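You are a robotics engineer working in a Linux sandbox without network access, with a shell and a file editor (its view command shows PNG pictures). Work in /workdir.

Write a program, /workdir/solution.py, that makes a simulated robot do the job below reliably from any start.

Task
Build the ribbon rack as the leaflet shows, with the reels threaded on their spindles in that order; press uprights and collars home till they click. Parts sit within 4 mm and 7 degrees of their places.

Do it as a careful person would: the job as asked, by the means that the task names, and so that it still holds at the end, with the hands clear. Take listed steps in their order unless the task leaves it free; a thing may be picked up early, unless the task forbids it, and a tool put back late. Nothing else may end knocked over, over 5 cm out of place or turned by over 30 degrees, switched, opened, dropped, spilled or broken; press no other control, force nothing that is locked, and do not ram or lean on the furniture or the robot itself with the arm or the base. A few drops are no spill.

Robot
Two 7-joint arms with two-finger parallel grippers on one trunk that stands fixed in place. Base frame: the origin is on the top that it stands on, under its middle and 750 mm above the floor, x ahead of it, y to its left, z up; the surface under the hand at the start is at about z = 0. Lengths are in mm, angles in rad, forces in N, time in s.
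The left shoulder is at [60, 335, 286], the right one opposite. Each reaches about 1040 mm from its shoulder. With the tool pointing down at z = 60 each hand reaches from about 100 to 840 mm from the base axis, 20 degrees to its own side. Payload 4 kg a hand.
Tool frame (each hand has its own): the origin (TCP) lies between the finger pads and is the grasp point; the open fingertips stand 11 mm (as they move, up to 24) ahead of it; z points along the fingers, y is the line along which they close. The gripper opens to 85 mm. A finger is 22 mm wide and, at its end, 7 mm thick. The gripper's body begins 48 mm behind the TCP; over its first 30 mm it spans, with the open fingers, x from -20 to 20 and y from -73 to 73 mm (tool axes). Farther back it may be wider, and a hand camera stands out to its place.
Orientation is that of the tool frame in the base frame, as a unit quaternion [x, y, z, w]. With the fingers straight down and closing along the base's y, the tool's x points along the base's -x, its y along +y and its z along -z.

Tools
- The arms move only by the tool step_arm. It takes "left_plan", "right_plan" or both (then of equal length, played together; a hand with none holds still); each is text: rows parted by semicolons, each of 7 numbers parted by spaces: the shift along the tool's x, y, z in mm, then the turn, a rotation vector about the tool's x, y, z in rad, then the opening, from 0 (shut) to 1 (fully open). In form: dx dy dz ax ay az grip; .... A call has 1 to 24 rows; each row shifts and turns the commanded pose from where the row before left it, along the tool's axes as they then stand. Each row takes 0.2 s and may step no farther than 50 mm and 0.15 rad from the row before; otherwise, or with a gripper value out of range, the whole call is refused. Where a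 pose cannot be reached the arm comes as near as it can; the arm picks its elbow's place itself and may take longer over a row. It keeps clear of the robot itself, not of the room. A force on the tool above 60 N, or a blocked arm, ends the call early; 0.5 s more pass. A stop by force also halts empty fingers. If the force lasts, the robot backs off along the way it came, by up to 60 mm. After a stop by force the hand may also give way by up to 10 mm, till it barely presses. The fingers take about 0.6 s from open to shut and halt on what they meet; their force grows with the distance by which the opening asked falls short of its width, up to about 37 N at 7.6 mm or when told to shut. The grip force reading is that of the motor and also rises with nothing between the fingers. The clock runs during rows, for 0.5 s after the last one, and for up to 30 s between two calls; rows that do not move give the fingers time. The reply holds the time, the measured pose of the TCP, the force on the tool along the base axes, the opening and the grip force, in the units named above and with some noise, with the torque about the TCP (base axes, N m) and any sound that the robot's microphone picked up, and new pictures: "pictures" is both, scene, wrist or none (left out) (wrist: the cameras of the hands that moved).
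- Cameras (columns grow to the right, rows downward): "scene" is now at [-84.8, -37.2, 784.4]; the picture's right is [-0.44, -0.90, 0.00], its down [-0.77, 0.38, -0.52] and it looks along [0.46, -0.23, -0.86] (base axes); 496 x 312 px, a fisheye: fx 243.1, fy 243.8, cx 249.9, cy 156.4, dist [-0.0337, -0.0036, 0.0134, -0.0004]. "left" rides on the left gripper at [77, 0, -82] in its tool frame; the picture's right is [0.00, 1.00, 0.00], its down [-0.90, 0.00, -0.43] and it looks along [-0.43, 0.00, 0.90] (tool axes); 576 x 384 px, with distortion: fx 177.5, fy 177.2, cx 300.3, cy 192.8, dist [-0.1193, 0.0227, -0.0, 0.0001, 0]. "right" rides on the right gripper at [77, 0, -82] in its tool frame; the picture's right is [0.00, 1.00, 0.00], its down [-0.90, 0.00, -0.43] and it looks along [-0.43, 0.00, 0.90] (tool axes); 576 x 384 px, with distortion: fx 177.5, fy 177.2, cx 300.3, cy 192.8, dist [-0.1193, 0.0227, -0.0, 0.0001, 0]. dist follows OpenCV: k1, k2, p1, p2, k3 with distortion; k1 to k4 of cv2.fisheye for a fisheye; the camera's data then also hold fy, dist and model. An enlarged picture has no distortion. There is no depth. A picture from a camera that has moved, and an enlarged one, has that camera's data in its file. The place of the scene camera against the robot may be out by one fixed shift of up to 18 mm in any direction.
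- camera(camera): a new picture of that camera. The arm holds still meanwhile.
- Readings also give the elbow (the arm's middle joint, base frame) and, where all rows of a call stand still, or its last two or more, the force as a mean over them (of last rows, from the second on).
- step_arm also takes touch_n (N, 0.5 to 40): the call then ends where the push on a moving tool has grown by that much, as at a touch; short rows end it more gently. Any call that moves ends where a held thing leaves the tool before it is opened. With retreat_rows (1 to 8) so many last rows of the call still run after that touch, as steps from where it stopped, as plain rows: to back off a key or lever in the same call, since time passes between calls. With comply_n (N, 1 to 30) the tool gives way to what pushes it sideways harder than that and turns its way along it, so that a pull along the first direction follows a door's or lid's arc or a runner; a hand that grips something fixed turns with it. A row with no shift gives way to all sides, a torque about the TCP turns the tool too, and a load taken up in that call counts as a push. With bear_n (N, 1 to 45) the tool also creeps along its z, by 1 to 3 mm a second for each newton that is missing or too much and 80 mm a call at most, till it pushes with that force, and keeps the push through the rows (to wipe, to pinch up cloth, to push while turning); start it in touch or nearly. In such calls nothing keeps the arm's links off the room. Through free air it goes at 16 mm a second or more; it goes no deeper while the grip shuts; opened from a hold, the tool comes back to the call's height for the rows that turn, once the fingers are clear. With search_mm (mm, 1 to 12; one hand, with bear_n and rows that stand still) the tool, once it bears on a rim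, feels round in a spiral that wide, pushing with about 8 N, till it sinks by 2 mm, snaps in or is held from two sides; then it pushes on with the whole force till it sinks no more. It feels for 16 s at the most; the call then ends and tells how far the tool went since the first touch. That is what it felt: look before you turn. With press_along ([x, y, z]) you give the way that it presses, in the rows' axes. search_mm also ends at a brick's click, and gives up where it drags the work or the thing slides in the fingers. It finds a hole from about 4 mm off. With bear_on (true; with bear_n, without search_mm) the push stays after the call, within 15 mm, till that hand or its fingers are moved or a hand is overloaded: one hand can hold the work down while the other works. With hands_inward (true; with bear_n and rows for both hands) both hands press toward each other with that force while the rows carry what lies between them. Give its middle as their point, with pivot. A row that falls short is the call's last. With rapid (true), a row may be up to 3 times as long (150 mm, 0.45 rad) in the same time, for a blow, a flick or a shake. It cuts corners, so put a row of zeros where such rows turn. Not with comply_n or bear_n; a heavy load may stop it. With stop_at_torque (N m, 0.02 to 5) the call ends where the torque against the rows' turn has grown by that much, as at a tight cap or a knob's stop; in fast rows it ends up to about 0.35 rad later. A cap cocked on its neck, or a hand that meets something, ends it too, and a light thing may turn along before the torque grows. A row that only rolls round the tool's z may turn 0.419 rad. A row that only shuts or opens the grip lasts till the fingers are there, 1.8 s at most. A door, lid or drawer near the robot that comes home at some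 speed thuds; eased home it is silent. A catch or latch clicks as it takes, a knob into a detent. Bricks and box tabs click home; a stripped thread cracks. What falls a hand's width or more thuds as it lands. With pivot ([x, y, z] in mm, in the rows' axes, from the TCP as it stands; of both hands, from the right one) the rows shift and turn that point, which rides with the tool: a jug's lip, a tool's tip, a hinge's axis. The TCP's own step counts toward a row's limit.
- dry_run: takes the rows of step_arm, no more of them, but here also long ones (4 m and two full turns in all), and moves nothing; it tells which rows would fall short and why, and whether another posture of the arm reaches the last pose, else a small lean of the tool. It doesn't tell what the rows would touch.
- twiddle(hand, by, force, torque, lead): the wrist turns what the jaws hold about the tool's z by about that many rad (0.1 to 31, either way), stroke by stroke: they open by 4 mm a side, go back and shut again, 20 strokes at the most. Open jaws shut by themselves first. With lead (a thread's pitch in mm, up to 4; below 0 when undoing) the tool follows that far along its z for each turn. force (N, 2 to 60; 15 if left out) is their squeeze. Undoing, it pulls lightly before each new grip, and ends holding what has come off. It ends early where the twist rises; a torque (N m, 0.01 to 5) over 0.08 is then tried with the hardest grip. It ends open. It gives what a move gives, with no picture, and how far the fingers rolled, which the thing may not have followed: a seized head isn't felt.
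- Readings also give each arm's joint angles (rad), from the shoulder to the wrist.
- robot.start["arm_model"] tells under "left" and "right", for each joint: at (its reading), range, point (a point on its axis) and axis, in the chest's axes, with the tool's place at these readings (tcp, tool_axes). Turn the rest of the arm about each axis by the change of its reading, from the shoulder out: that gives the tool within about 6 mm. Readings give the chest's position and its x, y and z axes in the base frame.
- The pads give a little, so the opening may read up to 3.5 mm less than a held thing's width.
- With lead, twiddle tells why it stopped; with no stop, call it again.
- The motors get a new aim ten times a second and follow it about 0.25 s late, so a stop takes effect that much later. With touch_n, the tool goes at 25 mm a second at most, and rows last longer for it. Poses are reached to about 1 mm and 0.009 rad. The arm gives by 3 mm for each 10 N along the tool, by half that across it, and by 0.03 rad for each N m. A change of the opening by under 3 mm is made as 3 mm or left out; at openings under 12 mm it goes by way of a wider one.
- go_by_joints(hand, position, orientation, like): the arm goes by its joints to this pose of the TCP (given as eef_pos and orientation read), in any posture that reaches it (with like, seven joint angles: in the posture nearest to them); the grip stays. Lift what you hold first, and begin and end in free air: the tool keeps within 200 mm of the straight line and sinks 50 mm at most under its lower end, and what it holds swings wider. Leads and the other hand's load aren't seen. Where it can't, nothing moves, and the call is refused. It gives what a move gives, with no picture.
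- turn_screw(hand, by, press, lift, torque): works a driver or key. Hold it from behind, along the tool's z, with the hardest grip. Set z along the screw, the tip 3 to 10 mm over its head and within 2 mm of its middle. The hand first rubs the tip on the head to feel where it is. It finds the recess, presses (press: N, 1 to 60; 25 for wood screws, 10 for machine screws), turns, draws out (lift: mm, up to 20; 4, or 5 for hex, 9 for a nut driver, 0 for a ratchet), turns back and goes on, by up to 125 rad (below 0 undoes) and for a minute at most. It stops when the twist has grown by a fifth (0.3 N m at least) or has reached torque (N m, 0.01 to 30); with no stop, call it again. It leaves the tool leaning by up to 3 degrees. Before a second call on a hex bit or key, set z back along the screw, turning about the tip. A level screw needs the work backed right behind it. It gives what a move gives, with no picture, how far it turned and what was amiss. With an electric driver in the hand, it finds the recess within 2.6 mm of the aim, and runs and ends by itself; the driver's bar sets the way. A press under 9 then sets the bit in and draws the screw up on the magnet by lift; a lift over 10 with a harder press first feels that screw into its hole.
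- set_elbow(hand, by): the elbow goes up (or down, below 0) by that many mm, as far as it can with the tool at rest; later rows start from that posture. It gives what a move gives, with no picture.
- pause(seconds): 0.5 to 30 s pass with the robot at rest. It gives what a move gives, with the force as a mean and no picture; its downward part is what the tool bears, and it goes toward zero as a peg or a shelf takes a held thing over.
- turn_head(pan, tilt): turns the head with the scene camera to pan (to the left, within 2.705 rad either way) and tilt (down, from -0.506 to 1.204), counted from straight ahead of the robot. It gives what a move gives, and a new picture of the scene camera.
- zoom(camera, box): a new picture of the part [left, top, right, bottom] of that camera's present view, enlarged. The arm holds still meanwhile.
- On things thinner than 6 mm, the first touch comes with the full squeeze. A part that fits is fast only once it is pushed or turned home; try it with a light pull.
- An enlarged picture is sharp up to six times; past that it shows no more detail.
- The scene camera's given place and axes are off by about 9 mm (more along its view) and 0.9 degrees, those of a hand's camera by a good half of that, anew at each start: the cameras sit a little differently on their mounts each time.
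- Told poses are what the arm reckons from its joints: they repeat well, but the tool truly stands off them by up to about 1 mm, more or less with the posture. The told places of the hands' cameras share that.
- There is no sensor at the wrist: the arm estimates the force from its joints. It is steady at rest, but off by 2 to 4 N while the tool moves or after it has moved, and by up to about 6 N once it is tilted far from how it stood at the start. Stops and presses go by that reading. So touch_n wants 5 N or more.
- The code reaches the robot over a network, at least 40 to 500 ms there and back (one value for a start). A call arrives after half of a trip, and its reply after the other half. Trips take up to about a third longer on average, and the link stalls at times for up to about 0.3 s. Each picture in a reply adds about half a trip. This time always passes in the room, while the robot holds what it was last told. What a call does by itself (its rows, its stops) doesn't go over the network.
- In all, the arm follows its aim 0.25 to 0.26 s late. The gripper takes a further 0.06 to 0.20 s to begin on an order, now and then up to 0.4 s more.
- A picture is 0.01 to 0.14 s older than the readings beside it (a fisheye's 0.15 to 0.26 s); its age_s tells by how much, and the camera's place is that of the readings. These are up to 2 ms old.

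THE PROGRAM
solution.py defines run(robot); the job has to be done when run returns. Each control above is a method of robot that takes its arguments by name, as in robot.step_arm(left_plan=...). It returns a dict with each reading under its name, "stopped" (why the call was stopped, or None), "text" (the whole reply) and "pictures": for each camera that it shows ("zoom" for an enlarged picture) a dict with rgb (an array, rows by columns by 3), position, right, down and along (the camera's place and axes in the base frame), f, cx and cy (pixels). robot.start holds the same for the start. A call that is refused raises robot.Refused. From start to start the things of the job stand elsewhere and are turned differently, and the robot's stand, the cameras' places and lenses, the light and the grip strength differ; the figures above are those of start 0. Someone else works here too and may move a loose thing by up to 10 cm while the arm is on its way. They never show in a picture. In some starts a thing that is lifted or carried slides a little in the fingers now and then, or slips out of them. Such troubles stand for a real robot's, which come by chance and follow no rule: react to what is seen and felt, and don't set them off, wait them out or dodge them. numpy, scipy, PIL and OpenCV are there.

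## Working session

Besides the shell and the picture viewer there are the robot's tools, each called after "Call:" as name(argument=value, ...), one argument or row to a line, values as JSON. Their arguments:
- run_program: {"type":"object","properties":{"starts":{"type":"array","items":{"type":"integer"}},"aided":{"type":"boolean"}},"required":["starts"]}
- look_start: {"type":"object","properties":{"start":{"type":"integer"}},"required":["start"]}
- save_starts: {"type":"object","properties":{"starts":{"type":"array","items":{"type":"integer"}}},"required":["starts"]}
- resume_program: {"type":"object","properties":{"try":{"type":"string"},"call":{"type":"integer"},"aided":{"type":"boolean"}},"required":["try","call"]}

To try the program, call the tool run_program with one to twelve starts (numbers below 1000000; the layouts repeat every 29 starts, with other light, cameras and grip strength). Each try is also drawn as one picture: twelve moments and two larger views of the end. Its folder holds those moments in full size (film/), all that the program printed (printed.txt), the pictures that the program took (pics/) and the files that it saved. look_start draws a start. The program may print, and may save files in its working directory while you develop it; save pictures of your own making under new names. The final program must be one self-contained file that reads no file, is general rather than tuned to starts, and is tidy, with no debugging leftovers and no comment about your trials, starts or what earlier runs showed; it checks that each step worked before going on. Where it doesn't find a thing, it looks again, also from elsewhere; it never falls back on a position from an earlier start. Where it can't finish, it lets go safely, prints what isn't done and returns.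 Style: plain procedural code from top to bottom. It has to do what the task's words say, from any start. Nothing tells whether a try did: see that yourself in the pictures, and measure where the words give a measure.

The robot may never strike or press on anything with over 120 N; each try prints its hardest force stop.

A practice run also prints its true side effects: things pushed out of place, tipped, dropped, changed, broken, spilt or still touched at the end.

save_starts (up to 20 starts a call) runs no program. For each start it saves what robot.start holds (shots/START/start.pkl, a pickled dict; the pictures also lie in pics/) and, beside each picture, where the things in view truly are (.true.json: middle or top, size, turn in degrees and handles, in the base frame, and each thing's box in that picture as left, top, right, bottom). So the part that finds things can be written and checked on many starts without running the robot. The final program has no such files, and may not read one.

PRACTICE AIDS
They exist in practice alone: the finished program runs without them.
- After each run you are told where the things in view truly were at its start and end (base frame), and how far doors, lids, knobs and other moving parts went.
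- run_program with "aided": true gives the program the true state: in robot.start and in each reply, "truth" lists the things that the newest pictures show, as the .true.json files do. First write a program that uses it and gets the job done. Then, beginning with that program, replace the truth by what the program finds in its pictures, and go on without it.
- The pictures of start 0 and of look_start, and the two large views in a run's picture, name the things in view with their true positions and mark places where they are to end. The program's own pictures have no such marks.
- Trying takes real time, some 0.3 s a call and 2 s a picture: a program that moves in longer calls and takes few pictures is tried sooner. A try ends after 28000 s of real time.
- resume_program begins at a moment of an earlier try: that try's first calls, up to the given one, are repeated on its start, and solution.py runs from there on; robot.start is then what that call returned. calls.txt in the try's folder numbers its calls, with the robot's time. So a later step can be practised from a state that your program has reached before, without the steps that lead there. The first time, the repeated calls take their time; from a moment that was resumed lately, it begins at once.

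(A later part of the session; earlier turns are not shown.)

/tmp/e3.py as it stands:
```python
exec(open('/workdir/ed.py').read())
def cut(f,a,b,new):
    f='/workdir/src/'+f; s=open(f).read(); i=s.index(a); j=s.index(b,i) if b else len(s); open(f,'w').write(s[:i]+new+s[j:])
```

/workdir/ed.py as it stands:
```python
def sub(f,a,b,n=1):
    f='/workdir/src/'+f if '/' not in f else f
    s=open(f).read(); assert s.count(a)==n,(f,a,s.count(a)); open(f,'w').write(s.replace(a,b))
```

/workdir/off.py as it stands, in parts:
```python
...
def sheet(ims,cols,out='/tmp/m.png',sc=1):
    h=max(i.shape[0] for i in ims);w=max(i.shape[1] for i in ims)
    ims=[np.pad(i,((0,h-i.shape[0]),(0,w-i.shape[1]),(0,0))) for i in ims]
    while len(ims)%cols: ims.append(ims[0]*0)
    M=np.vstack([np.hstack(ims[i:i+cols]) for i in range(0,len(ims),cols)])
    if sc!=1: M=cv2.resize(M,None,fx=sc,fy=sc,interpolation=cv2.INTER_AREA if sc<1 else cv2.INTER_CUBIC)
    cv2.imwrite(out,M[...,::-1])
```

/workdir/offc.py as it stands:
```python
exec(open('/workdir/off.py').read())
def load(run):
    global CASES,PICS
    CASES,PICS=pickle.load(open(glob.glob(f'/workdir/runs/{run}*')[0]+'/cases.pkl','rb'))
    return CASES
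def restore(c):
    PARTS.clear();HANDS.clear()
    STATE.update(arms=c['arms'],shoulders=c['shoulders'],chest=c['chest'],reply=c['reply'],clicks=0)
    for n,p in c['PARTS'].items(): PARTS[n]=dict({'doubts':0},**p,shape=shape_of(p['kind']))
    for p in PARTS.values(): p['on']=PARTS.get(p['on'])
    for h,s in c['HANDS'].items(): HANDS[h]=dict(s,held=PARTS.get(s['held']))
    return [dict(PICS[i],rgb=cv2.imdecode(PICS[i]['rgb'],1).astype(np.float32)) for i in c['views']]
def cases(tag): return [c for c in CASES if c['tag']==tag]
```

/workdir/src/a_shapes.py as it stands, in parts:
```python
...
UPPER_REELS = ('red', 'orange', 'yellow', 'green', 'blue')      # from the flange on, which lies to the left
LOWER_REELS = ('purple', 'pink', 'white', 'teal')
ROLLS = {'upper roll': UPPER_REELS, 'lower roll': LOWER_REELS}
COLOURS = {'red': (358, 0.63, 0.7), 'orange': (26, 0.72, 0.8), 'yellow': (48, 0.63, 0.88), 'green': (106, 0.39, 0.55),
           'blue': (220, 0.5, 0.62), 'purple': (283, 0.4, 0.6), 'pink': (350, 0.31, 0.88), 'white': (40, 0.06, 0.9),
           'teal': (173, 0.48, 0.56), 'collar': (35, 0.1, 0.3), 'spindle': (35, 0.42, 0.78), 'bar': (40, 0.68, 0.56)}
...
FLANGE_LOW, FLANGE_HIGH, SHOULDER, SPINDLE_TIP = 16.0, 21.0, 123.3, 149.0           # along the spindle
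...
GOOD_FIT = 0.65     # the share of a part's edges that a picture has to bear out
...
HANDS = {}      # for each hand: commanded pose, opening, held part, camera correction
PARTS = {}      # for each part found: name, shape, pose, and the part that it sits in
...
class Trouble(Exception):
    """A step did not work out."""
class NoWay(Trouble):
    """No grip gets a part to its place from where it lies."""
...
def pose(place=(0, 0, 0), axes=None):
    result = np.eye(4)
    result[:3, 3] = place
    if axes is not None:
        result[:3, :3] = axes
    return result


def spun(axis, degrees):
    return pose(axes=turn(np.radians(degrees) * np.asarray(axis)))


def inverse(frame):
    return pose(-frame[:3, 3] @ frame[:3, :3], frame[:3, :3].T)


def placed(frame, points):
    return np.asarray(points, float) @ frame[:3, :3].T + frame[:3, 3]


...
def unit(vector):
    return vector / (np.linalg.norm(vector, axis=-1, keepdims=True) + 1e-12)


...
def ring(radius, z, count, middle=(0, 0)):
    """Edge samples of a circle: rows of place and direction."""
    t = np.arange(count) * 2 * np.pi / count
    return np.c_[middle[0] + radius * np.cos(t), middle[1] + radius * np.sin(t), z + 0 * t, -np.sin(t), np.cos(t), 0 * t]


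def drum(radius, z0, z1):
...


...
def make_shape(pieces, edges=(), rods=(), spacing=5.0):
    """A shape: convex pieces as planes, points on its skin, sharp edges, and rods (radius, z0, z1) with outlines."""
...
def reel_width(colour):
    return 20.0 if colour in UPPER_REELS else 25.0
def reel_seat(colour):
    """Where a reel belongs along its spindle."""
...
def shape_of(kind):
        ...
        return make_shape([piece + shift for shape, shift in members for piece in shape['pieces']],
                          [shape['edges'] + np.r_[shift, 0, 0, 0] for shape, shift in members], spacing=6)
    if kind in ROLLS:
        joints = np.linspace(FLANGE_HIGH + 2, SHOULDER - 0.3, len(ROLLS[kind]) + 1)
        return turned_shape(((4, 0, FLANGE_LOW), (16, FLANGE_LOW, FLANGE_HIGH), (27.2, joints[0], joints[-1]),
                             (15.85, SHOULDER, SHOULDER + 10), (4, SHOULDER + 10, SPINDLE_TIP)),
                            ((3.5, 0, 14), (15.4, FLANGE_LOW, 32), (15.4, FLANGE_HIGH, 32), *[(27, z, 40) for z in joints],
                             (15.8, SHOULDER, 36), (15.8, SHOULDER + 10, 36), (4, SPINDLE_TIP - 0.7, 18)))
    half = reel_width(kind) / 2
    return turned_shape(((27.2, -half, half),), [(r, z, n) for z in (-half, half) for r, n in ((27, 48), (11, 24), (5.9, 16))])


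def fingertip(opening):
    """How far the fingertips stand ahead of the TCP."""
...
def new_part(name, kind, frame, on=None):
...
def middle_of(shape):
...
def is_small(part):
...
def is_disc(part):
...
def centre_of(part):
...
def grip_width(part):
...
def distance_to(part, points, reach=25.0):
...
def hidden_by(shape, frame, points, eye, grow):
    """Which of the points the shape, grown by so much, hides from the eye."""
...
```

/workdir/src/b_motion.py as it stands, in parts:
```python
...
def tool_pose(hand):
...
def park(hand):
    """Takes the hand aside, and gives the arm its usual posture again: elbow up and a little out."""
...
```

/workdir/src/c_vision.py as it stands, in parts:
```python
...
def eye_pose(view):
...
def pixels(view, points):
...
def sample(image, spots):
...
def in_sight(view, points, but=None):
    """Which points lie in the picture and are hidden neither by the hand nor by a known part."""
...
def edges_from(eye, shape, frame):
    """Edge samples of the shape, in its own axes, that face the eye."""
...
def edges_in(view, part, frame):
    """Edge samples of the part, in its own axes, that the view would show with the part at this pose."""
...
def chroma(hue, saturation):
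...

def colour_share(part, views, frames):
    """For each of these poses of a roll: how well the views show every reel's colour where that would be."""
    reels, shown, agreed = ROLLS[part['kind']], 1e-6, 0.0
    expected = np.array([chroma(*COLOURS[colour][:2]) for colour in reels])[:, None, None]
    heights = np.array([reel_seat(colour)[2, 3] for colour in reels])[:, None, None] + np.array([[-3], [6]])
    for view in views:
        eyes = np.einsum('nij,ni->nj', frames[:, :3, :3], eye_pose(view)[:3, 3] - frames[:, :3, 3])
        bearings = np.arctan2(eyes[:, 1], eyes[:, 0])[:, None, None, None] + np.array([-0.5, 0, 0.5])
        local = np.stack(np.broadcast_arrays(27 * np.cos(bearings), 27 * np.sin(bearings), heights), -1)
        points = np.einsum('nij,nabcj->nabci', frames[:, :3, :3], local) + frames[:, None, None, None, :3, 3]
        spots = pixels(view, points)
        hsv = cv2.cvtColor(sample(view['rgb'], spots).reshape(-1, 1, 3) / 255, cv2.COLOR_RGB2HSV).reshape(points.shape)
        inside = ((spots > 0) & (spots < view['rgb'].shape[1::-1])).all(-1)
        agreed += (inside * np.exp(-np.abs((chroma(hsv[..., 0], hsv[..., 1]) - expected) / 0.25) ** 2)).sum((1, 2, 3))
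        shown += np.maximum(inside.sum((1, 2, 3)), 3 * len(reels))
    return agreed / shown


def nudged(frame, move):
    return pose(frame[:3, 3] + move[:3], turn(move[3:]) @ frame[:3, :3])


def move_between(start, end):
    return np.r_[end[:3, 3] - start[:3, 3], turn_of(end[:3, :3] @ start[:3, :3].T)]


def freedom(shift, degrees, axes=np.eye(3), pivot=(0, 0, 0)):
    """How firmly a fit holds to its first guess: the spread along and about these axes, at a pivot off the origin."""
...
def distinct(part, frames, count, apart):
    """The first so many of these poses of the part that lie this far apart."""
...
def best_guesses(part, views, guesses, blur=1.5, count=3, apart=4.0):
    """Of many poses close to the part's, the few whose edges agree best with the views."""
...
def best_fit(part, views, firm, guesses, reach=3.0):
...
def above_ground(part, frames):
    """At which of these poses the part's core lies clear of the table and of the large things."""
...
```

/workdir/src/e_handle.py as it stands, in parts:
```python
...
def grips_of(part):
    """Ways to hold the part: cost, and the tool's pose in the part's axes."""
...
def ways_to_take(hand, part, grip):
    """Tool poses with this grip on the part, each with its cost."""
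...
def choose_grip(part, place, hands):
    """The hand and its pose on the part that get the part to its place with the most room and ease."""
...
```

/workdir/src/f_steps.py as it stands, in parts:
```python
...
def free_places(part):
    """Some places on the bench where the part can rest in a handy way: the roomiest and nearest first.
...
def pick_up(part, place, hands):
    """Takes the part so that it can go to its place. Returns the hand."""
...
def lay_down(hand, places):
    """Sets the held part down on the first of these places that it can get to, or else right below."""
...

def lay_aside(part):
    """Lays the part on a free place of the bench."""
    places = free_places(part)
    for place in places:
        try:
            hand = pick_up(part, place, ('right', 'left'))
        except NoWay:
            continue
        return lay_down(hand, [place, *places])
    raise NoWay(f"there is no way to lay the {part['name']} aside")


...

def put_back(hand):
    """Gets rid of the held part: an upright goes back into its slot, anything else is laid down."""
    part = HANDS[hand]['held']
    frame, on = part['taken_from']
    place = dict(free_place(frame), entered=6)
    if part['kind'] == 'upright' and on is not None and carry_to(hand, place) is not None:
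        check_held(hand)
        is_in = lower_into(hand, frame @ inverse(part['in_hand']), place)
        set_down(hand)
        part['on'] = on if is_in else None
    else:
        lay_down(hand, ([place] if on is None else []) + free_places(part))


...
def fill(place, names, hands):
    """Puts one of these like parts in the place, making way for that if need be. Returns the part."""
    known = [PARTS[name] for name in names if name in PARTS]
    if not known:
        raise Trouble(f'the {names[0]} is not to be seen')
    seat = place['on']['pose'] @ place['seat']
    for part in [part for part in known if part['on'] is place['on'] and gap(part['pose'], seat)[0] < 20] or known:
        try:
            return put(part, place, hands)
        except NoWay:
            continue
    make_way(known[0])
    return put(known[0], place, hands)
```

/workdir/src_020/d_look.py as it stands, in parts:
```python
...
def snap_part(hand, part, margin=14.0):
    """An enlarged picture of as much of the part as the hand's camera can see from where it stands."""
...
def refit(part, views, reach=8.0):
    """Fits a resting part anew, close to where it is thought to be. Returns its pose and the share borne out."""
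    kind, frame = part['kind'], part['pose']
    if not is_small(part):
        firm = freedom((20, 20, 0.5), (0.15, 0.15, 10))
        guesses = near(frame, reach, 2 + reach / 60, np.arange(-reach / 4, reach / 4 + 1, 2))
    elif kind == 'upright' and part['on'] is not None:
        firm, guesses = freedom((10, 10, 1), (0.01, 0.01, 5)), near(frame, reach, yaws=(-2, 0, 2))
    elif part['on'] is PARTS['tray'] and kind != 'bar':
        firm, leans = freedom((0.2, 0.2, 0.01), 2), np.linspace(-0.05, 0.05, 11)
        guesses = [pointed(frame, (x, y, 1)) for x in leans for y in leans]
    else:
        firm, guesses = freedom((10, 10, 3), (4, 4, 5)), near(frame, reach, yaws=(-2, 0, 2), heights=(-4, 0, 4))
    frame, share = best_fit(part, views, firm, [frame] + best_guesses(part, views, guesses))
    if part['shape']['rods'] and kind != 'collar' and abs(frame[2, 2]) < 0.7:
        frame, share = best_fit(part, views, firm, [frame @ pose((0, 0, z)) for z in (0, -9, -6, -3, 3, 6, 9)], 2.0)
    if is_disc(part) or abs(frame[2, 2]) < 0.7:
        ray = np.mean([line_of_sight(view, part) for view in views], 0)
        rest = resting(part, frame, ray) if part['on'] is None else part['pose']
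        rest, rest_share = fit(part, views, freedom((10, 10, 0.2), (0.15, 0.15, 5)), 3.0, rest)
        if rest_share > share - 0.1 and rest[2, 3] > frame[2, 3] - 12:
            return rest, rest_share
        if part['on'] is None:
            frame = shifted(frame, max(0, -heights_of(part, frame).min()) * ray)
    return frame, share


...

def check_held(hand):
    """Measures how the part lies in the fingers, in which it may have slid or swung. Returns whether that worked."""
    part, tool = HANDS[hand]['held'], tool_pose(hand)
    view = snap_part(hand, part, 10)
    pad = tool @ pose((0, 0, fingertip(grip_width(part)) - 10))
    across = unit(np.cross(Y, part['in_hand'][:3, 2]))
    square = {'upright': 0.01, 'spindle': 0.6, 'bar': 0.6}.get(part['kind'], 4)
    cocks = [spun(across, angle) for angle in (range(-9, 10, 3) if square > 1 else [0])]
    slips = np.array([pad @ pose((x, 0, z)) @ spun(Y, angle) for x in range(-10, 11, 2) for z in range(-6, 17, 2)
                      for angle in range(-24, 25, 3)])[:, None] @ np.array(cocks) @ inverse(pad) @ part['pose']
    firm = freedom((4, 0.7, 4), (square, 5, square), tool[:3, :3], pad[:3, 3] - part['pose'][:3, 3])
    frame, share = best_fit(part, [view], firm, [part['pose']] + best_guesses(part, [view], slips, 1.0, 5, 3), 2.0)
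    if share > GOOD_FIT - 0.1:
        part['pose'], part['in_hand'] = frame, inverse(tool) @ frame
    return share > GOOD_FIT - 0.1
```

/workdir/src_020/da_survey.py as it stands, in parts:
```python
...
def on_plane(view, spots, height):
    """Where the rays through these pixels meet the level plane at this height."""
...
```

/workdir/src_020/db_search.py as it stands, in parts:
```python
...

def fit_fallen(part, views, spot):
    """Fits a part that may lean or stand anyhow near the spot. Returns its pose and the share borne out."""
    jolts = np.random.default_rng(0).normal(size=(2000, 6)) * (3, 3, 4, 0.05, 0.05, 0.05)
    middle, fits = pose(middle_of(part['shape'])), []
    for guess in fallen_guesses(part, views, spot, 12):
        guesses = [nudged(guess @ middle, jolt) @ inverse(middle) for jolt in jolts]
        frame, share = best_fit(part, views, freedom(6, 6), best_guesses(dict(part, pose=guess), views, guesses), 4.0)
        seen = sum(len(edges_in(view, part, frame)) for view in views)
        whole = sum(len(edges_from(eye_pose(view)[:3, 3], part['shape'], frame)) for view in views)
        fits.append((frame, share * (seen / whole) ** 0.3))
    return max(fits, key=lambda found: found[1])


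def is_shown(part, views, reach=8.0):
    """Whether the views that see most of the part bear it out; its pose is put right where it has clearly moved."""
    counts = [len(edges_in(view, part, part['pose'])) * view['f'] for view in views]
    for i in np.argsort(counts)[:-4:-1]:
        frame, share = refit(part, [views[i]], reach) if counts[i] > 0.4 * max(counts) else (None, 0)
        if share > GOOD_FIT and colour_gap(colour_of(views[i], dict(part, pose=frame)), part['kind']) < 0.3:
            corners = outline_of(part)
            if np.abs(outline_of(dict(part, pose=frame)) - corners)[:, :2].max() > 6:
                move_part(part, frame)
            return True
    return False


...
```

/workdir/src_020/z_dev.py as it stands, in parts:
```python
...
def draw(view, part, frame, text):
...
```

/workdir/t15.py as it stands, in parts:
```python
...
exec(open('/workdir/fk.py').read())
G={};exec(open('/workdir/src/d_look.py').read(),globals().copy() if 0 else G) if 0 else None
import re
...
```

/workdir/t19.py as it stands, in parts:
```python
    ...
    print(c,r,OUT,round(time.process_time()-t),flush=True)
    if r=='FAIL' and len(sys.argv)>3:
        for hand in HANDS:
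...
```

```bash
cd /workdir; python3 - <<'EOF'
exec(open('/tmp/e3.py').read())
cut('f_steps.py','def lay_aside(part):','def put_back(hand):','''def lay_aside(part, goal=None):
    """Lays the part on a free place of the bench; with a goal, on one from where it can get there."""
    places = free_places(part)
    for place in places:
        try:
            choose_grip(part, place, tuple(HANDS))
            if goal is not None:
                choose_grip(dict(part, pose=place['on']['pose'] @ place['seat']), goal, tuple(HANDS))
            return lay_down(pick_up(part, place, tuple(HANDS)), [place, *places])
        except NoWay:
            continue
    raise NoWay(f"there is no way to lay the {part['name']} aside")


def make_way(part, goal):
    """Lays the part where it is easier to take; if it is hemmed in, a neighbour goes instead."""
    skin = placed(part['pose'], part['shape']['skin'])
    loose = [other for other in PARTS.values()
             if other is not part and other['on'] is None and is_small(other) and distance_to(other, skin, 40) < 30]
    for each in [part] + sorted(loose, key=lambda other: distance_to(other, skin, 40)):
        if any(ways_to_take(hand, each, grip) for _, grip in grips_of(each) for hand in HANDS):
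            return lay_aside(each, goal if each is part else None)
    raise Trouble(f"the {part['name']} cannot be taken")


''')
sub('f_steps.py',"    make_way(known[0])\n","    make_way(known[0], place)\n")
s=open('t19.py').read();open('t19.py','w').write(s[:s.index("    if r=='FAIL' and")])
EOF
grep -n "part\['hand'\]" src/*.py; ls runs/020_start9 runs/020_start9/film; tail -5 runs/020_start9/printed.txt
```

```text
src/e_handle.py:153:            part['hand'] = hand
src/e_handle.py:155:            del part['hand']
runs/020_start9:
calls.txt
cases.pkl
film
film.png
log.txt
pics
printed.txt
sheet.pkl
solution.py

runs/020_start9/film:
00_0s.png
01_39s.png
02_91s.png
03_160s.png
04_275s.png
05_397s.png
06_638s.png
07_887s.png
08_1093s.png
09_1279s.png
10_1575s.png
11_1782s.png
Looking again: the lower roll is not to be seen.
Looking again: the lower roll is not to be seen.
Looking again: the lower roll is not to be seen.
Stopped, because the lower roll is not to be seen. Not done: lower roll, bar.
cpu 253
```

```bash
cd /workdir; python3 - <<'EOF'
exec(open('/tmp/e3.py').read())
sub('f_steps.py',"""                choose_grip(dict(part, pose=place['on']['pose'] @ place['seat']), goal, tuple(HANDS))
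""","""                rehearse(part, place, goal)
""")
sub('f_steps.py','def lay_aside(part, goal=None):','''def rehearse(part, place, goal):
    """Raises NoWay unless the part could get from this place to the goal."""
    frame, part['pose'] = part['pose'], place['on']['pose'] @ place['seat']
    try:
        choose_grip(part, goal, tuple(HANDS))
    finally:
        part['pose'] = frame


def lay_aside(part, goal=None):''')
EOF
(timeout 550 python3 t19.py 020_start0 0 | cut -c1-150) & (timeout 550 python3 t19.py 020_start3 1 | cut -c1-150); wait
python3 - <<'EOF'
exec(open('/workdir/offc.py').read())
ims=[]
for run,pick in (('020_start9',(0,1,2,3)),('020_start2',(2,3,4,5))):
    load(run);c=cases('round')[-4];V=restore(c);print(run,len(cases('round')),len(V))
    ims+=[np.clip(v['rgb'],0,255).astype(np.uint8) for v in V]
sheet(ims,4,sc=0.7)
EOF
```

```text
[ 576. -109.   30.] OK ['upright 1:r90', 'upright 1:l30', 'upright 1:r90', 'upright 1:l30'] 4
[593. -84.  30.] OK ['upright 1:r90', 'upright 1:l30', 'upright 1:r90', 'upright 1:l30'] 3
Looking again: there is no way to lay the upright 1 aside.
[610.  10.  30.] FAIL [] 2
[649. -86.  30.] OK ['upright 1:r90', 'upright 1:l45', 'upright 1:r90', 'upright 1:l45'] 5
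[530.  -4.  30.] OK ['upright 1:l90', 'upright 1:l30', 'upright 1:l90', 'upright 1:l45'] 4
[564. -62.  30.] OK ['upright 1:l90', 'upright 1:l30', 'upright 1:l90', 'upright 1:l30'] 4
Looking again: there is no way to get the upright 1 to its place.
[528. -23.  30.] FAIL ['upright 1:l90', 'upright 1:l30', 'upright 1:l90'] 5
[503. -43.  30.] OK ['upright 1:l90', 'upright 1:r30', 'upright 1:l90', 'upright 1:r30'] 3
Looking again: there is no way to get the upright 1 to its place.
[587. -90.   6.] FAIL ['white:l27', 'white:l27'] 4
[436. -68.  30.] OK ['upright 1:l90', 'upright 1:l30', 'upright 1:l90', 'upright 1:l45'] 3
Looking again: there is no way to get the upright 1 to its place.
[437.  10.  30.] FAIL ['upright 1:l90', 'upright 1:l30', 'upright 1:l90'] 4
Looking again: there is no way to get the upright 1 to its place.
[511. -22.  30.] FAIL ['upright 1:l90', 'upright 1:l30', 'upright 1:l90'] 4
020_start9 9 8
020_start2 7 8
```

View /tmp/m.png

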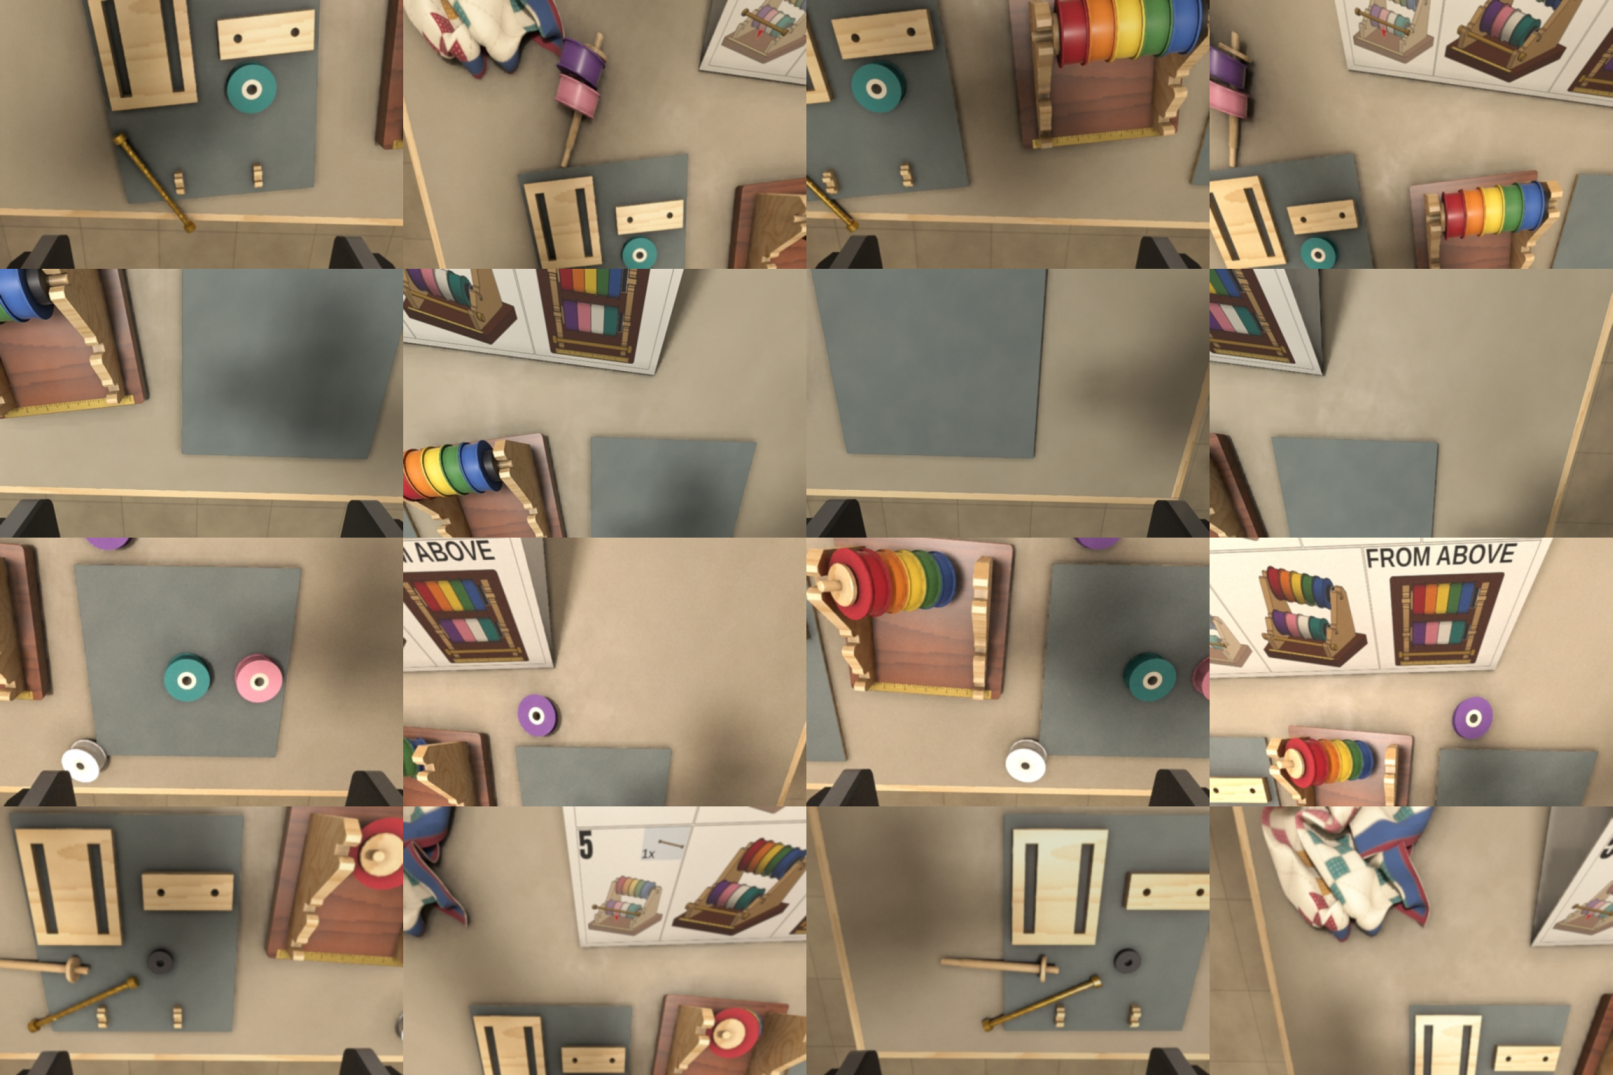

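```bash
cd /workdir; python3 - <<'EOF'
exec(open('/tmp/e3.py').read())
sub('f_steps.py',"    make_way(known[0], place)\n","    make_way(known[0], place)\n    for hand in HANDS:\n        park(hand)\n")
cut('d_look.py','def check_held(hand):',None,'''def fit_held(part, view, slide):
    """Fits a held part that has slid by about so much along its axis, and may have swung or cocked in the fingers."""
    tool, guess = view['tool'], part['pose'] @ pose((0, 0, slide))
    pad = tool @ pose((0, 0, fingertip(grip_width(part)) - 10))
    across = unit(np.cross(Y, part['in_hand'][:3, 2]))
    square = {'upright': 0.01, 'spindle': 0.6, 'bar': 0.6}.get(part['kind'], 4)
    cocks = [spun(across, angle) for angle in (range(-9, 10, 3) if square > 1 else [0])]
    slips = np.array([pad @ pose((x, 0, z)) @ spun(Y, angle) for x in range(-10, 11, 2) for z in range(-6, 17, 2)
                      for angle in range(-24, 25, 3)])[:, None] @ np.array(cocks) @ inverse(pad) @ guess
    firm = freedom((4, 0.7, 4), (square, 5, square), tool[:3, :3], pad[:3, 3] - guess[:3, 3])
    return best_fit(part, [view], firm, [guess] + best_guesses(dict(part, pose=guess), [view], slips, 1.0, 5, 3), 2.0)


def check_held(hand):
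    """Measures how the part lies in the fingers. Returns whether that worked."""
    part = HANDS[hand]['held']
    frame, share = fit_held(part, snap_part(hand, part, 10), 0)
    if share < 0.8 and part['shape']['rods'] and not is_disc(part):
        view = snap_part(hand, part, 40)
        slid = max((fit_held(part, view, slide) for slide in range(-64, 65, 16)), key=lambda found: found[1])
        frame, share = slid if slid[1] > share + 0.05 else (frame, share)
    if share < (0.76 if part['kind'] in ROLLS else GOOD_FIT - 0.1):
        return False
    part['pose'], part['in_hand'] = frame, inverse(tool_pose(hand)) @ frame
    return True
''')
sub('d_look.py',"""        if rest_share > share - 0.1 and rest[2, 3] > frame[2, 3] - 12:
""","""        still_seated = part['on'] is not None and rest_share > GOOD_FIT + 0.05
        if still_seated or (rest_share > share - 0.1 and rest[2, 3] > frame[2, 3] - 12):
""")
EOF
(python3 t17.py held > /tmp/a.txt) & (python3 t17.py seat > /tmp/b.txt); wait; cat /tmp/a.txt; echo; cut -c1-110 /tmp/b.txt
```

```text
019_start10 102 upper roll True 0.91 col 0.55 axial -3.5 dz -4.9 lat 4.9 rot 2.8  1.7s
019_start13 81 upper roll True 0.93 col 0.63 axial -2.2 dz -1.4 lat 1.4 rot 0.7  0.6s
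019_start13 117 lower roll True 0.91 col 0.44 axial -0.2 dz -0.6 lat 0.6 rot 1.1  0.5s
019_start2 73 upper roll True 0.92 col 0.61 axial -1.8 dz -1.0 lat 1.2 rot 0.7  0.4s
019_start2 183 lower roll True 0.90 col 0.55 axial -1.6 dz -2.3 lat 2.8 rot 2.2  0.3s
019_start7 81 upper roll True 0.91 col 0.66 axial -2.7 dz -2.8 lat 2.8 rot 2.9  0.4s
019_start7 141 lower roll True 0.96 col 0.74 axial -2.0 dz -2.3 lat 2.3 rot 3.0  0.5s
019_start8 84 upper roll True 0.93 col 0.77 axial -3.2 dz -0.9 lat 0.9 rot 0.5  0.3s
019_start9 82 upper roll True 0.91 col 0.63 axial -1.2 dz -4.0 lat 4.0 rot 2.8  0.4s
020_start0 87 upper roll True 0.91 col 0.53 axial -2.0 dz -4.1 lat 4.1 rot 2.5  0.4s
020_start0 122 lower roll True 0.93 col 0.81 axial -0.3 dz -1.9 lat 1.9 rot 0.4  0.4s
020_start1 112 upper roll True 0.89 col 0.64 axial -2.7 dz -3.1 lat 3.1 rot 0.8  0.4s
020_start1 147 lower roll True 0.96 col 0.71 axial -2.0 dz -0.9 lat 0.9 rot 1.7  0.3s
020_start10 80 upper roll True 0.87 col 0.52 axial -1.4 dz -0.6 lat 0.6 rot 1.3  0.4s
020_start10 118 lower roll True 0.97 col 0.12 axial -2.8 dz -2.9 lat 3.4 rot 1.6  0.4s
020_start14 88 upper roll True 0.90 col 0.51 axial -1.3 dz 0.4 lat 0.5 rot 0.9  0.4s
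020_start2 83 upper roll True 0.87 col 0.54 axial -33.0 dz -3.9 lat 3.9 rot 2.7  3.4s
020_start3 77 upper roll True 0.92 col 0.68 axial -1.4 dz -0.7 lat 0.9 rot 0.5  0.4s
020_start3 129 lower roll True 0.95 col 0.89 axial -3.3 dz -2.5 lat 2.9 rot 1.4  0.3s
020_start4 89 upper roll True 0.92 col 0.72 axial -1.3 dz -0.7 lat 0.8 rot 0.9  0.4s
020_start4 137 lower roll True 0.94 col 0.63 axial -2.5 dz -0.5 lat 0.7 rot 0.9  0.4s
020_start5 108 upper roll True 0.88 col 0.54 axial -3.3 dz -5.2 lat 5.2 rot 3.5  0.4s
020_start5 149 lower roll True 0.92 col 0.69 axial -2.2 dz -3.9 lat 4.8 rot 1.2  0.3s
020_start8 86 upper roll True 0.93 col 0.84 axial -3.8 dz -3.1 lat 3.0 rot 0.3  0.4s
020_start8 145 lower roll True 0.91 col 0.87 axial -4.1 dz -2.9 lat 3.2 rot 0.7  0.4s
020_start9 124 upper roll True 0.90 col 0.52 axial -1.9 dz -4.4 lat 4.4 rot 3.0  0.6s

019_start10 104 upper roll True 0.96 col 0.78 axial -0.3 dz -0.2 lat 0.6 rot 0.1  1.5s
019_start13 83 upper roll True 0.98 col 0.72 axial -0.0 dz -0.3 lat 0.3 rot 0.3  0.3s
019_start13 119 lower roll True 0.90 col 0.79 axial -1.5 dz -0.4 lat 0.7 rot 0.2  0.4s
019_start13 149 bar True 0.75 col 0.00 axial 0.8 dz -0.0 lat 0.4 rot 0.3  0.4s
019_start2 75 upper roll True 0.96 col 0.89 axial -1.0 dz -0.3 lat 0.6 rot 0.2  0.2s
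019_start2 185 lower roll True 0.91 col 0.78 axial -0.9 dz -0.5 lat 1.4 rot 0.2  0.4s
019_start2 197 lower roll True 0.91 col 0.83 axial -0.8 dz -0.2 lat 0.3 rot 0.2  0.2s
019_start7 83 upper roll True 0.97 col 0.93 axial -1.7 dz -0.3 lat 0.3 rot 0.3  0.2s
019_start7 145 lower roll True 0.94 col 0.90 axial -0.1 dz -0.1 lat 1.0 rot 0.0  0.2s
019_start7 166 bar True 0.76 col 0.00 axial 0.1 dz -0.0 lat 0.5 rot 0.2  0.2s
019_start9 84 upper roll True 0.95 col 0.74 axial 0.5 dz -0.3 lat 0.6 rot 0.1  0.3s
020_start0 89 upper roll True 0.93 col 0.85 axial -0.7 dz -0.3 lat 0.5 rot 0.1  0.2s
020_start0 124 lower roll True 0.92 col 0.95 axial 1.0 dz -0.3 lat 0.5 rot 0.2  0.2s
020_start0 149 bar True 0.66 col 0.00 axial -0.7 dz 0.0 lat 0.3 rot 0.1  0.2s
020_start1 114 upper roll True 0.97 col 0.82 axial 1.2 dz -0.4 lat 0.4 rot 0.2  0.3s
020_start1 149 lower roll True 0.95 col 0.92 axial 1.2 dz -0.2 lat 0.5 rot 0.3  0.2s
020_start1 156 bar True 0.83 col 0.00 axial -0.3 dz -0.0 lat 1.3 rot 0.1  0.2s
020_start10 82 upper roll True 0.94 col 0.79 axial -0.7 dz -0.3 lat 0.6 rot 0.1  0.3s
020_start10 122 lower roll True 0.88 col 0.76 axial -1.6 dz -0.5 lat 1.3 rot 0.4  0.2s
020_start10 127 bar True 0.72 col 0.00 axial -0.6 dz 0.0 lat 0.8 rot 0.2  0.2s
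020_start14 90 upper roll True 0.96 col 0.71 axial -0.3 dz -0.3 lat 0.4 rot 0.1  0.3s
020_start2 89 upper roll False 0.62 col 0.07 axial 0.1 dz 0.0 lat 0.8 rot 0.9  0.3s
020_start3 79 upper roll True 0.98 col 0.88 axial -0.1 dz -0.4 lat 0.4 rot 0.1  0.2s
020_start3 131 lower roll True 0.91 col 0.91 axial 1.4 dz -0.4 lat 0.4 rot 0.5  0.2s
020_start3 136 bar True 0.88 col 0.00 axial -0.6 dz -0.0 lat 0.5 rot 0.2  0.2s
020_start4 91 upper roll True 0.96 col 0.92 axial 0.3 dz -0.4 lat 0.5 rot 0.1  0.2s
020_start4 139 lower roll True 0.88 col 0.91 axial -0.6 dz -0.2 lat 0.9 rot 0.1  0.2s
020_start4 144 bar True 0.81 col 0.00 axial -0.5 dz 0.0 lat 0.9 rot 0.3  0.2s
020_start5 110 upper roll True 0.94 col 0.85 axial -0.3 dz -0.3 lat 0.3 rot 0.5  0.3s
020_start5 155 lower roll True 0.88 col 0.94 axial 1.1 dz -0.4 lat 0.4 rot 0.3  0.2s
020_start8 88 upper roll True 0.98 col 0.88 axial 1.1 dz -0.3 lat 0.5 rot 0.1  0.3s
020_start8 149 lower roll True 0.96 col 0.93 axial 0.5 dz -0.3 lat 0.4 rot 0.2  0.2s
020_start8 154 bar True 0.80 col 0.00 axial 0.3 dz 0.0 lat 0.7 rot 0.1  0.2s
020_start9 126 upper roll True 0.94 col 0.81 axial -1.0 dz -0.2 lat 0.2 rot 0.0  0.3s
```

```bash
cd /workdir; grep -H "slipped out" runs/0{16,17,18,19,20}_*/log.txt | sed -e 's/runs.//' -e 's/.log.txt//' | cut -c1-90; grep -n "ROLLS" src/*.py | cut -c1-150; ls runs/019_start8; cat runs/019_start8/printed.txt | tail -30 | cut -c1-200
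```

```text
016_start11:[68 t127.4] TROUBLE the upright 2 slipped out
018_start12:[84 t165.8] TROUBLE the upright 1 slipped out
019_start13:[461 t927.6] TROUBLE the bar slipped out
019_start13:[497 t997.0] TROUBLE the bar slipped out
019_start7:[503 t1111.0] TROUBLE the bar slipped out
019_start8:[346 t777.0] TROUBLE the upper roll slipped out
020_start0:[494 t1064.0] TROUBLE the lower roll slipped out
020_start14:[439 t824.5] TROUBLE the lower roll slipped out
020_start9:[589 t1259.6] TROUBLE the lower roll slipped out
src/a_shapes.py:20:ROLLS = {'upper roll': UPPER_REELS, 'lower roll': LOWER_REELS}
src/a_shapes.py:250:    if kind in ROLLS:
src/a_shapes.py:251:        joints = np.linspace(FLANGE_HIGH + 2, SHOULDER - 0.3, len(ROLLS[kind]) + 1)
src/c_vision.py:128:    reels, shown, agreed = ROLLS[part['kind']], 1e-6, 0.0
src/c_vision.py:164:    frame, shown, slack = guess, [], 1.1 if part['kind'] in ROLLS else 0.5
src/c_vision.py:248:        flips = (pose(), spun(X, 180)) if part['kind'] in ('spindle', *ROLLS) else (pose(),)
src/d_look.py:113:    if share < (0.76 if part['kind'] in ROLLS else GOOD_FIT - 0.1):
src/db_search.py:176:    for roll in ROLLS:
src/g_main.py:71:    for colour in ROLLS[name]:
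src/g_main.py:89:    to_do = ['uprights', *ROLLS, 'bar']
src/g_main.py:97:                if to_do[0] in ROLLS:
calls.txt
cases.pkl
film
film.png
log.txt
pics
printed.txt
sheet.pkl
solution.py
Looking again: the rack is not where it was.
Looking again: the upper roll slipped out.
Looking again: the upper roll is not to be seen.
Looking again: there is no way to get the upper roll to its place.
Looking again: there is no way to get the upper roll to its place.
Looking again: there is no way to get the upper roll to its place.
Stopped, because there is no way to get the upper roll to its place. Not done: upper roll, lower roll, bar.
cpu 133
```

```bash
cd /workdir; python3 - <<'EOF'
exec(open('/tmp/e3.py').read())
sub('a_shapes.py',"""ROLLS = {'upper roll': UPPER_REELS, 'lower roll': LOWER_REELS}
""","""ROLLS = {'upper roll': UPPER_REELS, 'lower roll': LOWER_REELS}  # spindles with their reels and collars
OPEN_ROLLS = {f'spindle with reels up to {reels[i]}': reels[:i + 1] for reels in ROLLS.values() for i in range(len(reels))}
THREADED = {**ROLLS, **OPEN_ROLLS}
""")
sub('a_shapes.py',"""    half = reel_width(kind) / 2
""","""    if kind in OPEN_ROLLS:
        bare, reels = shape_of('spindle'), OPEN_ROLLS[kind]
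        joints = FLANGE_HIGH + 1 + np.arange(len(reels) + 1) * reel_width(reels[0])
        return make_shape([*bare['pieces'], drum(27.2, joints[0], joints[-1])],
                          [bare['edges'], *[ring(27, z, 40) for z in joints]], bare['rods'])
    half = reel_width(kind) / 2
""")
cut('c_vision.py','def colour_share(part','def nudged(','''def colour_match(rgb, colour):
    hsv = cv2.cvtColor(rgb.reshape(-1, 1, 3) / 255, cv2.COLOR_RGB2HSV).reshape(rgb.shape)
    return np.exp(-np.abs((chroma(hsv[..., 0], hsv[..., 1]) - chroma(*COLOURS[colour][:2])) / 0.25) ** 2)


def colour_share(part, views, frames):
    """For each of these poses of threaded reels: how well the views show every reel's colour where that would be."""
    reels, shown, agreed = THREADED[part['kind']], 1.0, 0.0
    for view, colour in product(views, reels):
        heights = reel_seat(colour)[2, 3] + 1 + np.array([[-0.25], [0.25]]) * reel_width(colour)
        eyes = np.einsum('nij,ni->nj', frames[:, :3, :3], eye_pose(view)[:3, 3] - frames[:, :3, 3]) - heights.mean() * Z
        bearings = np.arctan2(eyes[:, 1], eyes[:, 0])[:, None, None] + np.array([-0.9, 0, 0.9])
        local = np.stack(np.broadcast_arrays(26 * np.cos(bearings), 26 * np.sin(bearings), heights), -1).reshape(-1, 6, 3)
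        spots = pixels(view, local @ frames[:, :3, :3].transpose(0, 2, 1) + frames[:, None, :3, 3])
        weight = ((spots > 0) & (spots < view['rgb'].shape[1::-1])).all(-1) * (1 - unit(eyes)[:, 2:] ** 2) / len(reels)
        agreed += (weight * colour_match(sample(view['rgb'], spots), colour)).sum(1)
        shown += weight.sum(1)
    return agreed / shown


''')
sub('c_vision.py',"1.1 if part['kind'] in ROLLS else 0.5","1.1 if part['kind'] in THREADED else 0.5")
sub('c_vision.py',"def move_between(start, end):",'''def jolted(part, frames, count, shift, degrees):
    """So many poses of the part, each one of these with a random jolt about its middle."""
    random, middle = np.random.default_rng(0), pose(middle_of(part['shape']))
    frames = np.resize(frames, (count, 4, 4)) @ middle
    frames[:, :3, :3] = Rotation.from_rotvec(random.normal(0, np.radians(degrees), (count, 3))).as_matrix() @ frames[:, :3, :3]
    frames[:, :3, 3] += random.normal(0, shift, (count, 3))
    return frames @ inverse(middle)


def move_between(start, end):''')
cut('db_search.py','def fit_fallen(','def is_shown(','''def colour_spot(view, colours):
    """How well the view shows these colours close together, leaflet aside, and where that is on the bench."""
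    small = cv2.resize(view['rgb'], None, fx=1 / 6, fy=1 / 6, interpolation=cv2.INTER_AREA)
    points = on_plane(view, 6 * np.argwhere(np.ones(small.shape[:2]))[:, ::-1] + 2.5, 30)
    free = np.ones(len(points))
    if 'leaflet' in PARTS:
        free[hidden_by(PARTS['leaflet']['shape'], PARTS['leaflet']['pose'], points, eye_pose(view)[:3, 3], 0)] = 0
    maps = [cv2.GaussianBlur(colour_match(small, colour) ** 3 * free.reshape(small.shape[:2]), (0, 0), 6) for colour in colours]
    score = np.prod(maps, 0)
    return score.max(), points[score.argmax()]


def coloured_guesses(part, views, view):
    """The poses of threaded reels, along the line on which this view shows their colours, that suit the views best."""
    spot, reels = colour_spot(view, THREADED[part['kind']])[1], THREADED[part['kind']]
    middle = np.mean([reel_seat(colour)[:3, 3] for colour in reels], 0)
    frames = [pose(spot + (eye_pose(view)[:3, 3] - spot) * t - middle) for t in np.linspace(0, 0.3, 12)]
    for count, shift, degrees, keep in ((12000, 10, 180, 60), (4000, 6, 10, 30), (3000, 3, 4, 100)):
        frames = jolted(part, frames, count, shift, degrees)
        frames = frames[above_ground(part, frames)]
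        frames = frames[np.argsort(-colour_share(part, views, frames))[:keep]]
    return distinct(part, frames, 4, 12)


def fit_fallen(part, views, guesses):
    """Fits a part that may lean or stand anyhow, from rough guesses. Returns its pose and the share borne out."""
    fits = [(part['pose'], 0.0)]
    for guess in guesses:
        closer = best_guesses(dict(part, pose=guess), views, jolted(part, guess, 2000, 3.5, 3))
        frame, share = best_fit(part, views, freedom(6, 6), closer, 4.0)
        seen = sum(len(edges_in(view, part, frame)) for view in views)
        whole = sum(len(edges_from(eye_pose(view)[:3, 3], part['shape'], frame)) for view in views)
        fits.append((frame, share * (seen / whole) ** 0.3))
    return max(fits, key=lambda found: found[1])


''')
EOF
cat > t20.py <<'EOF'
"""colour search for fallen rolls on recorded rounds"""
exec(open('/workdir/offc.py').read())
ims=[]
for a in sys.argv[1:]:
    run,kind,call=a.split(':');load(run);kind=[k for k in THREADED if k.endswith(kind) or k.startswith(kind)][0]
    for c in [c for c in cases('round') if c['calls']>int(call)][:2]:
        V=restore(c);PARTS.pop(kind,None);p=new_part(kind,kind,pose());t=time.time()
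        sc=[colour_spot(v,THREADED[kind]) for v in V];order=np.argsort([-s[0] for s in sc])
        v=V[order[0]];spot=sc[order[0]][1]
        W=[w for w in V if in_sight(w,spot[None]+(0,0,100))[0] or ((pixels(w,spot)>0)&(pixels(w,spot)<(576,384))).all()]
        G=coloured_guesses(p,W,v);t1=time.time()-t
        cs=colour_share(p,W,np.array(G))
        p['pose'],s=fit_fallen(p,W,G)
        print(a,np.array([s[0]**(1/len(THREADED[kind])) for s in sc]),len(W),'col',cs,'fit',round(s,2),colour_share(p,W,p['pose'][None]),centre_of(p).round(),p['pose'][:3,2],f'{t1:.1f} {time.time()-t:.1f}s')
        u=pixels(v,centre_of(p)).astype(int).clip((150,100),(426,284))
        ims+=[draw(v,[dict(p,pose=f)])[u[1]-100:u[1]+100,u[0]-150:u[0]+150] for f in (G[0],p['pose'])]
sheet(ims,4)
EOF
python3 t20.py 020_start14:lower:439 020_start2:upper:350 019_start8:upper:346 020_start0:lower:494 020_start9:pink:589
```

```text
020_start14:lower:439 [0.   0.   0.01 0.01 0.   0.09 0.   0.09] 2 col [0.7  0.7  0.69 0.69] fit 0.88 [0.69] [ 326. -272.   25.] [-0.2  -0.98  0.01] 0.4 1.0s
020_start14:lower:439 [0.   0.01 0.   0.01 0.   0.09 0.   0.01] 2 col [0.66 0.66 0.66 0.65] fit 0.5 [0.55] [ 322. -270.   25.] [-0.17 -0.98 -0.06] 0.2 0.6s
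020_start2:upper:350 [0.   0.   0.   0.01 0.   0.07 0.   0.03] 3 col [0.57 0.57 0.56 0.56] fit 0.67 [0.52] [427. -65.  85.] [ 0.05  0.54 -0.84] 0.4 1.2s
020_start2:upper:350 [0.   0.03 0.08 0.06 0.   0.01 0.   0.01] 5 col [0.65 0.65 0.65 0.64] fit 0.77 [0.63] [427. -64.  87.] [ 0.05  0.53 -0.84] 0.5 1.9s
019_start8:upper:346 [0.  0.  0.  0.1 0.  0.  0.  0. ] 2 col [0.81 0.81 0.81 0.81] fit 0.71 [0.59] [ 352. -258.   29.] [-0.06  1.    0.03] 0.2 0.9s
019_start8:upper:346 [0.   0.07 0.   0.06 0.   0.   0.   0.  ] 2 col [0.73 0.73 0.73 0.73] fit 0.79 [0.67] [ 352. -257.   26.] [-0.07  1.    0.  ] 0.2 0.9s
020_start0:lower:494 [0.   0.   0.   0.   0.   0.11 0.   0.03] 3 col [0.82 0.81 0.81 0.81] fit 0.67 [0.82] [466. -42.  65.] [-0.22  0.97 -0.  ] 0.4 1.2s
020_start9:pink:589 [0.   0.   0.04 0.01 0.13 0.03 0.05 0.02] 2 col [0.58 0.57 0.57 0.56] fit 0.43 [0.49] [ 478. -252.   71.] [-0.69 -0.48 -0.53] 0.1 0.5s
020_start9:pink:589 [0.   0.23 0.   0.18 0.01 0.01 0.   0.  ] 3 col [0.6  0.6  0.59 0.59] fit 0.27 [0.36] [ 364. -253.  118.] [0.04 0.97 0.22] 0.2 0.8s
```

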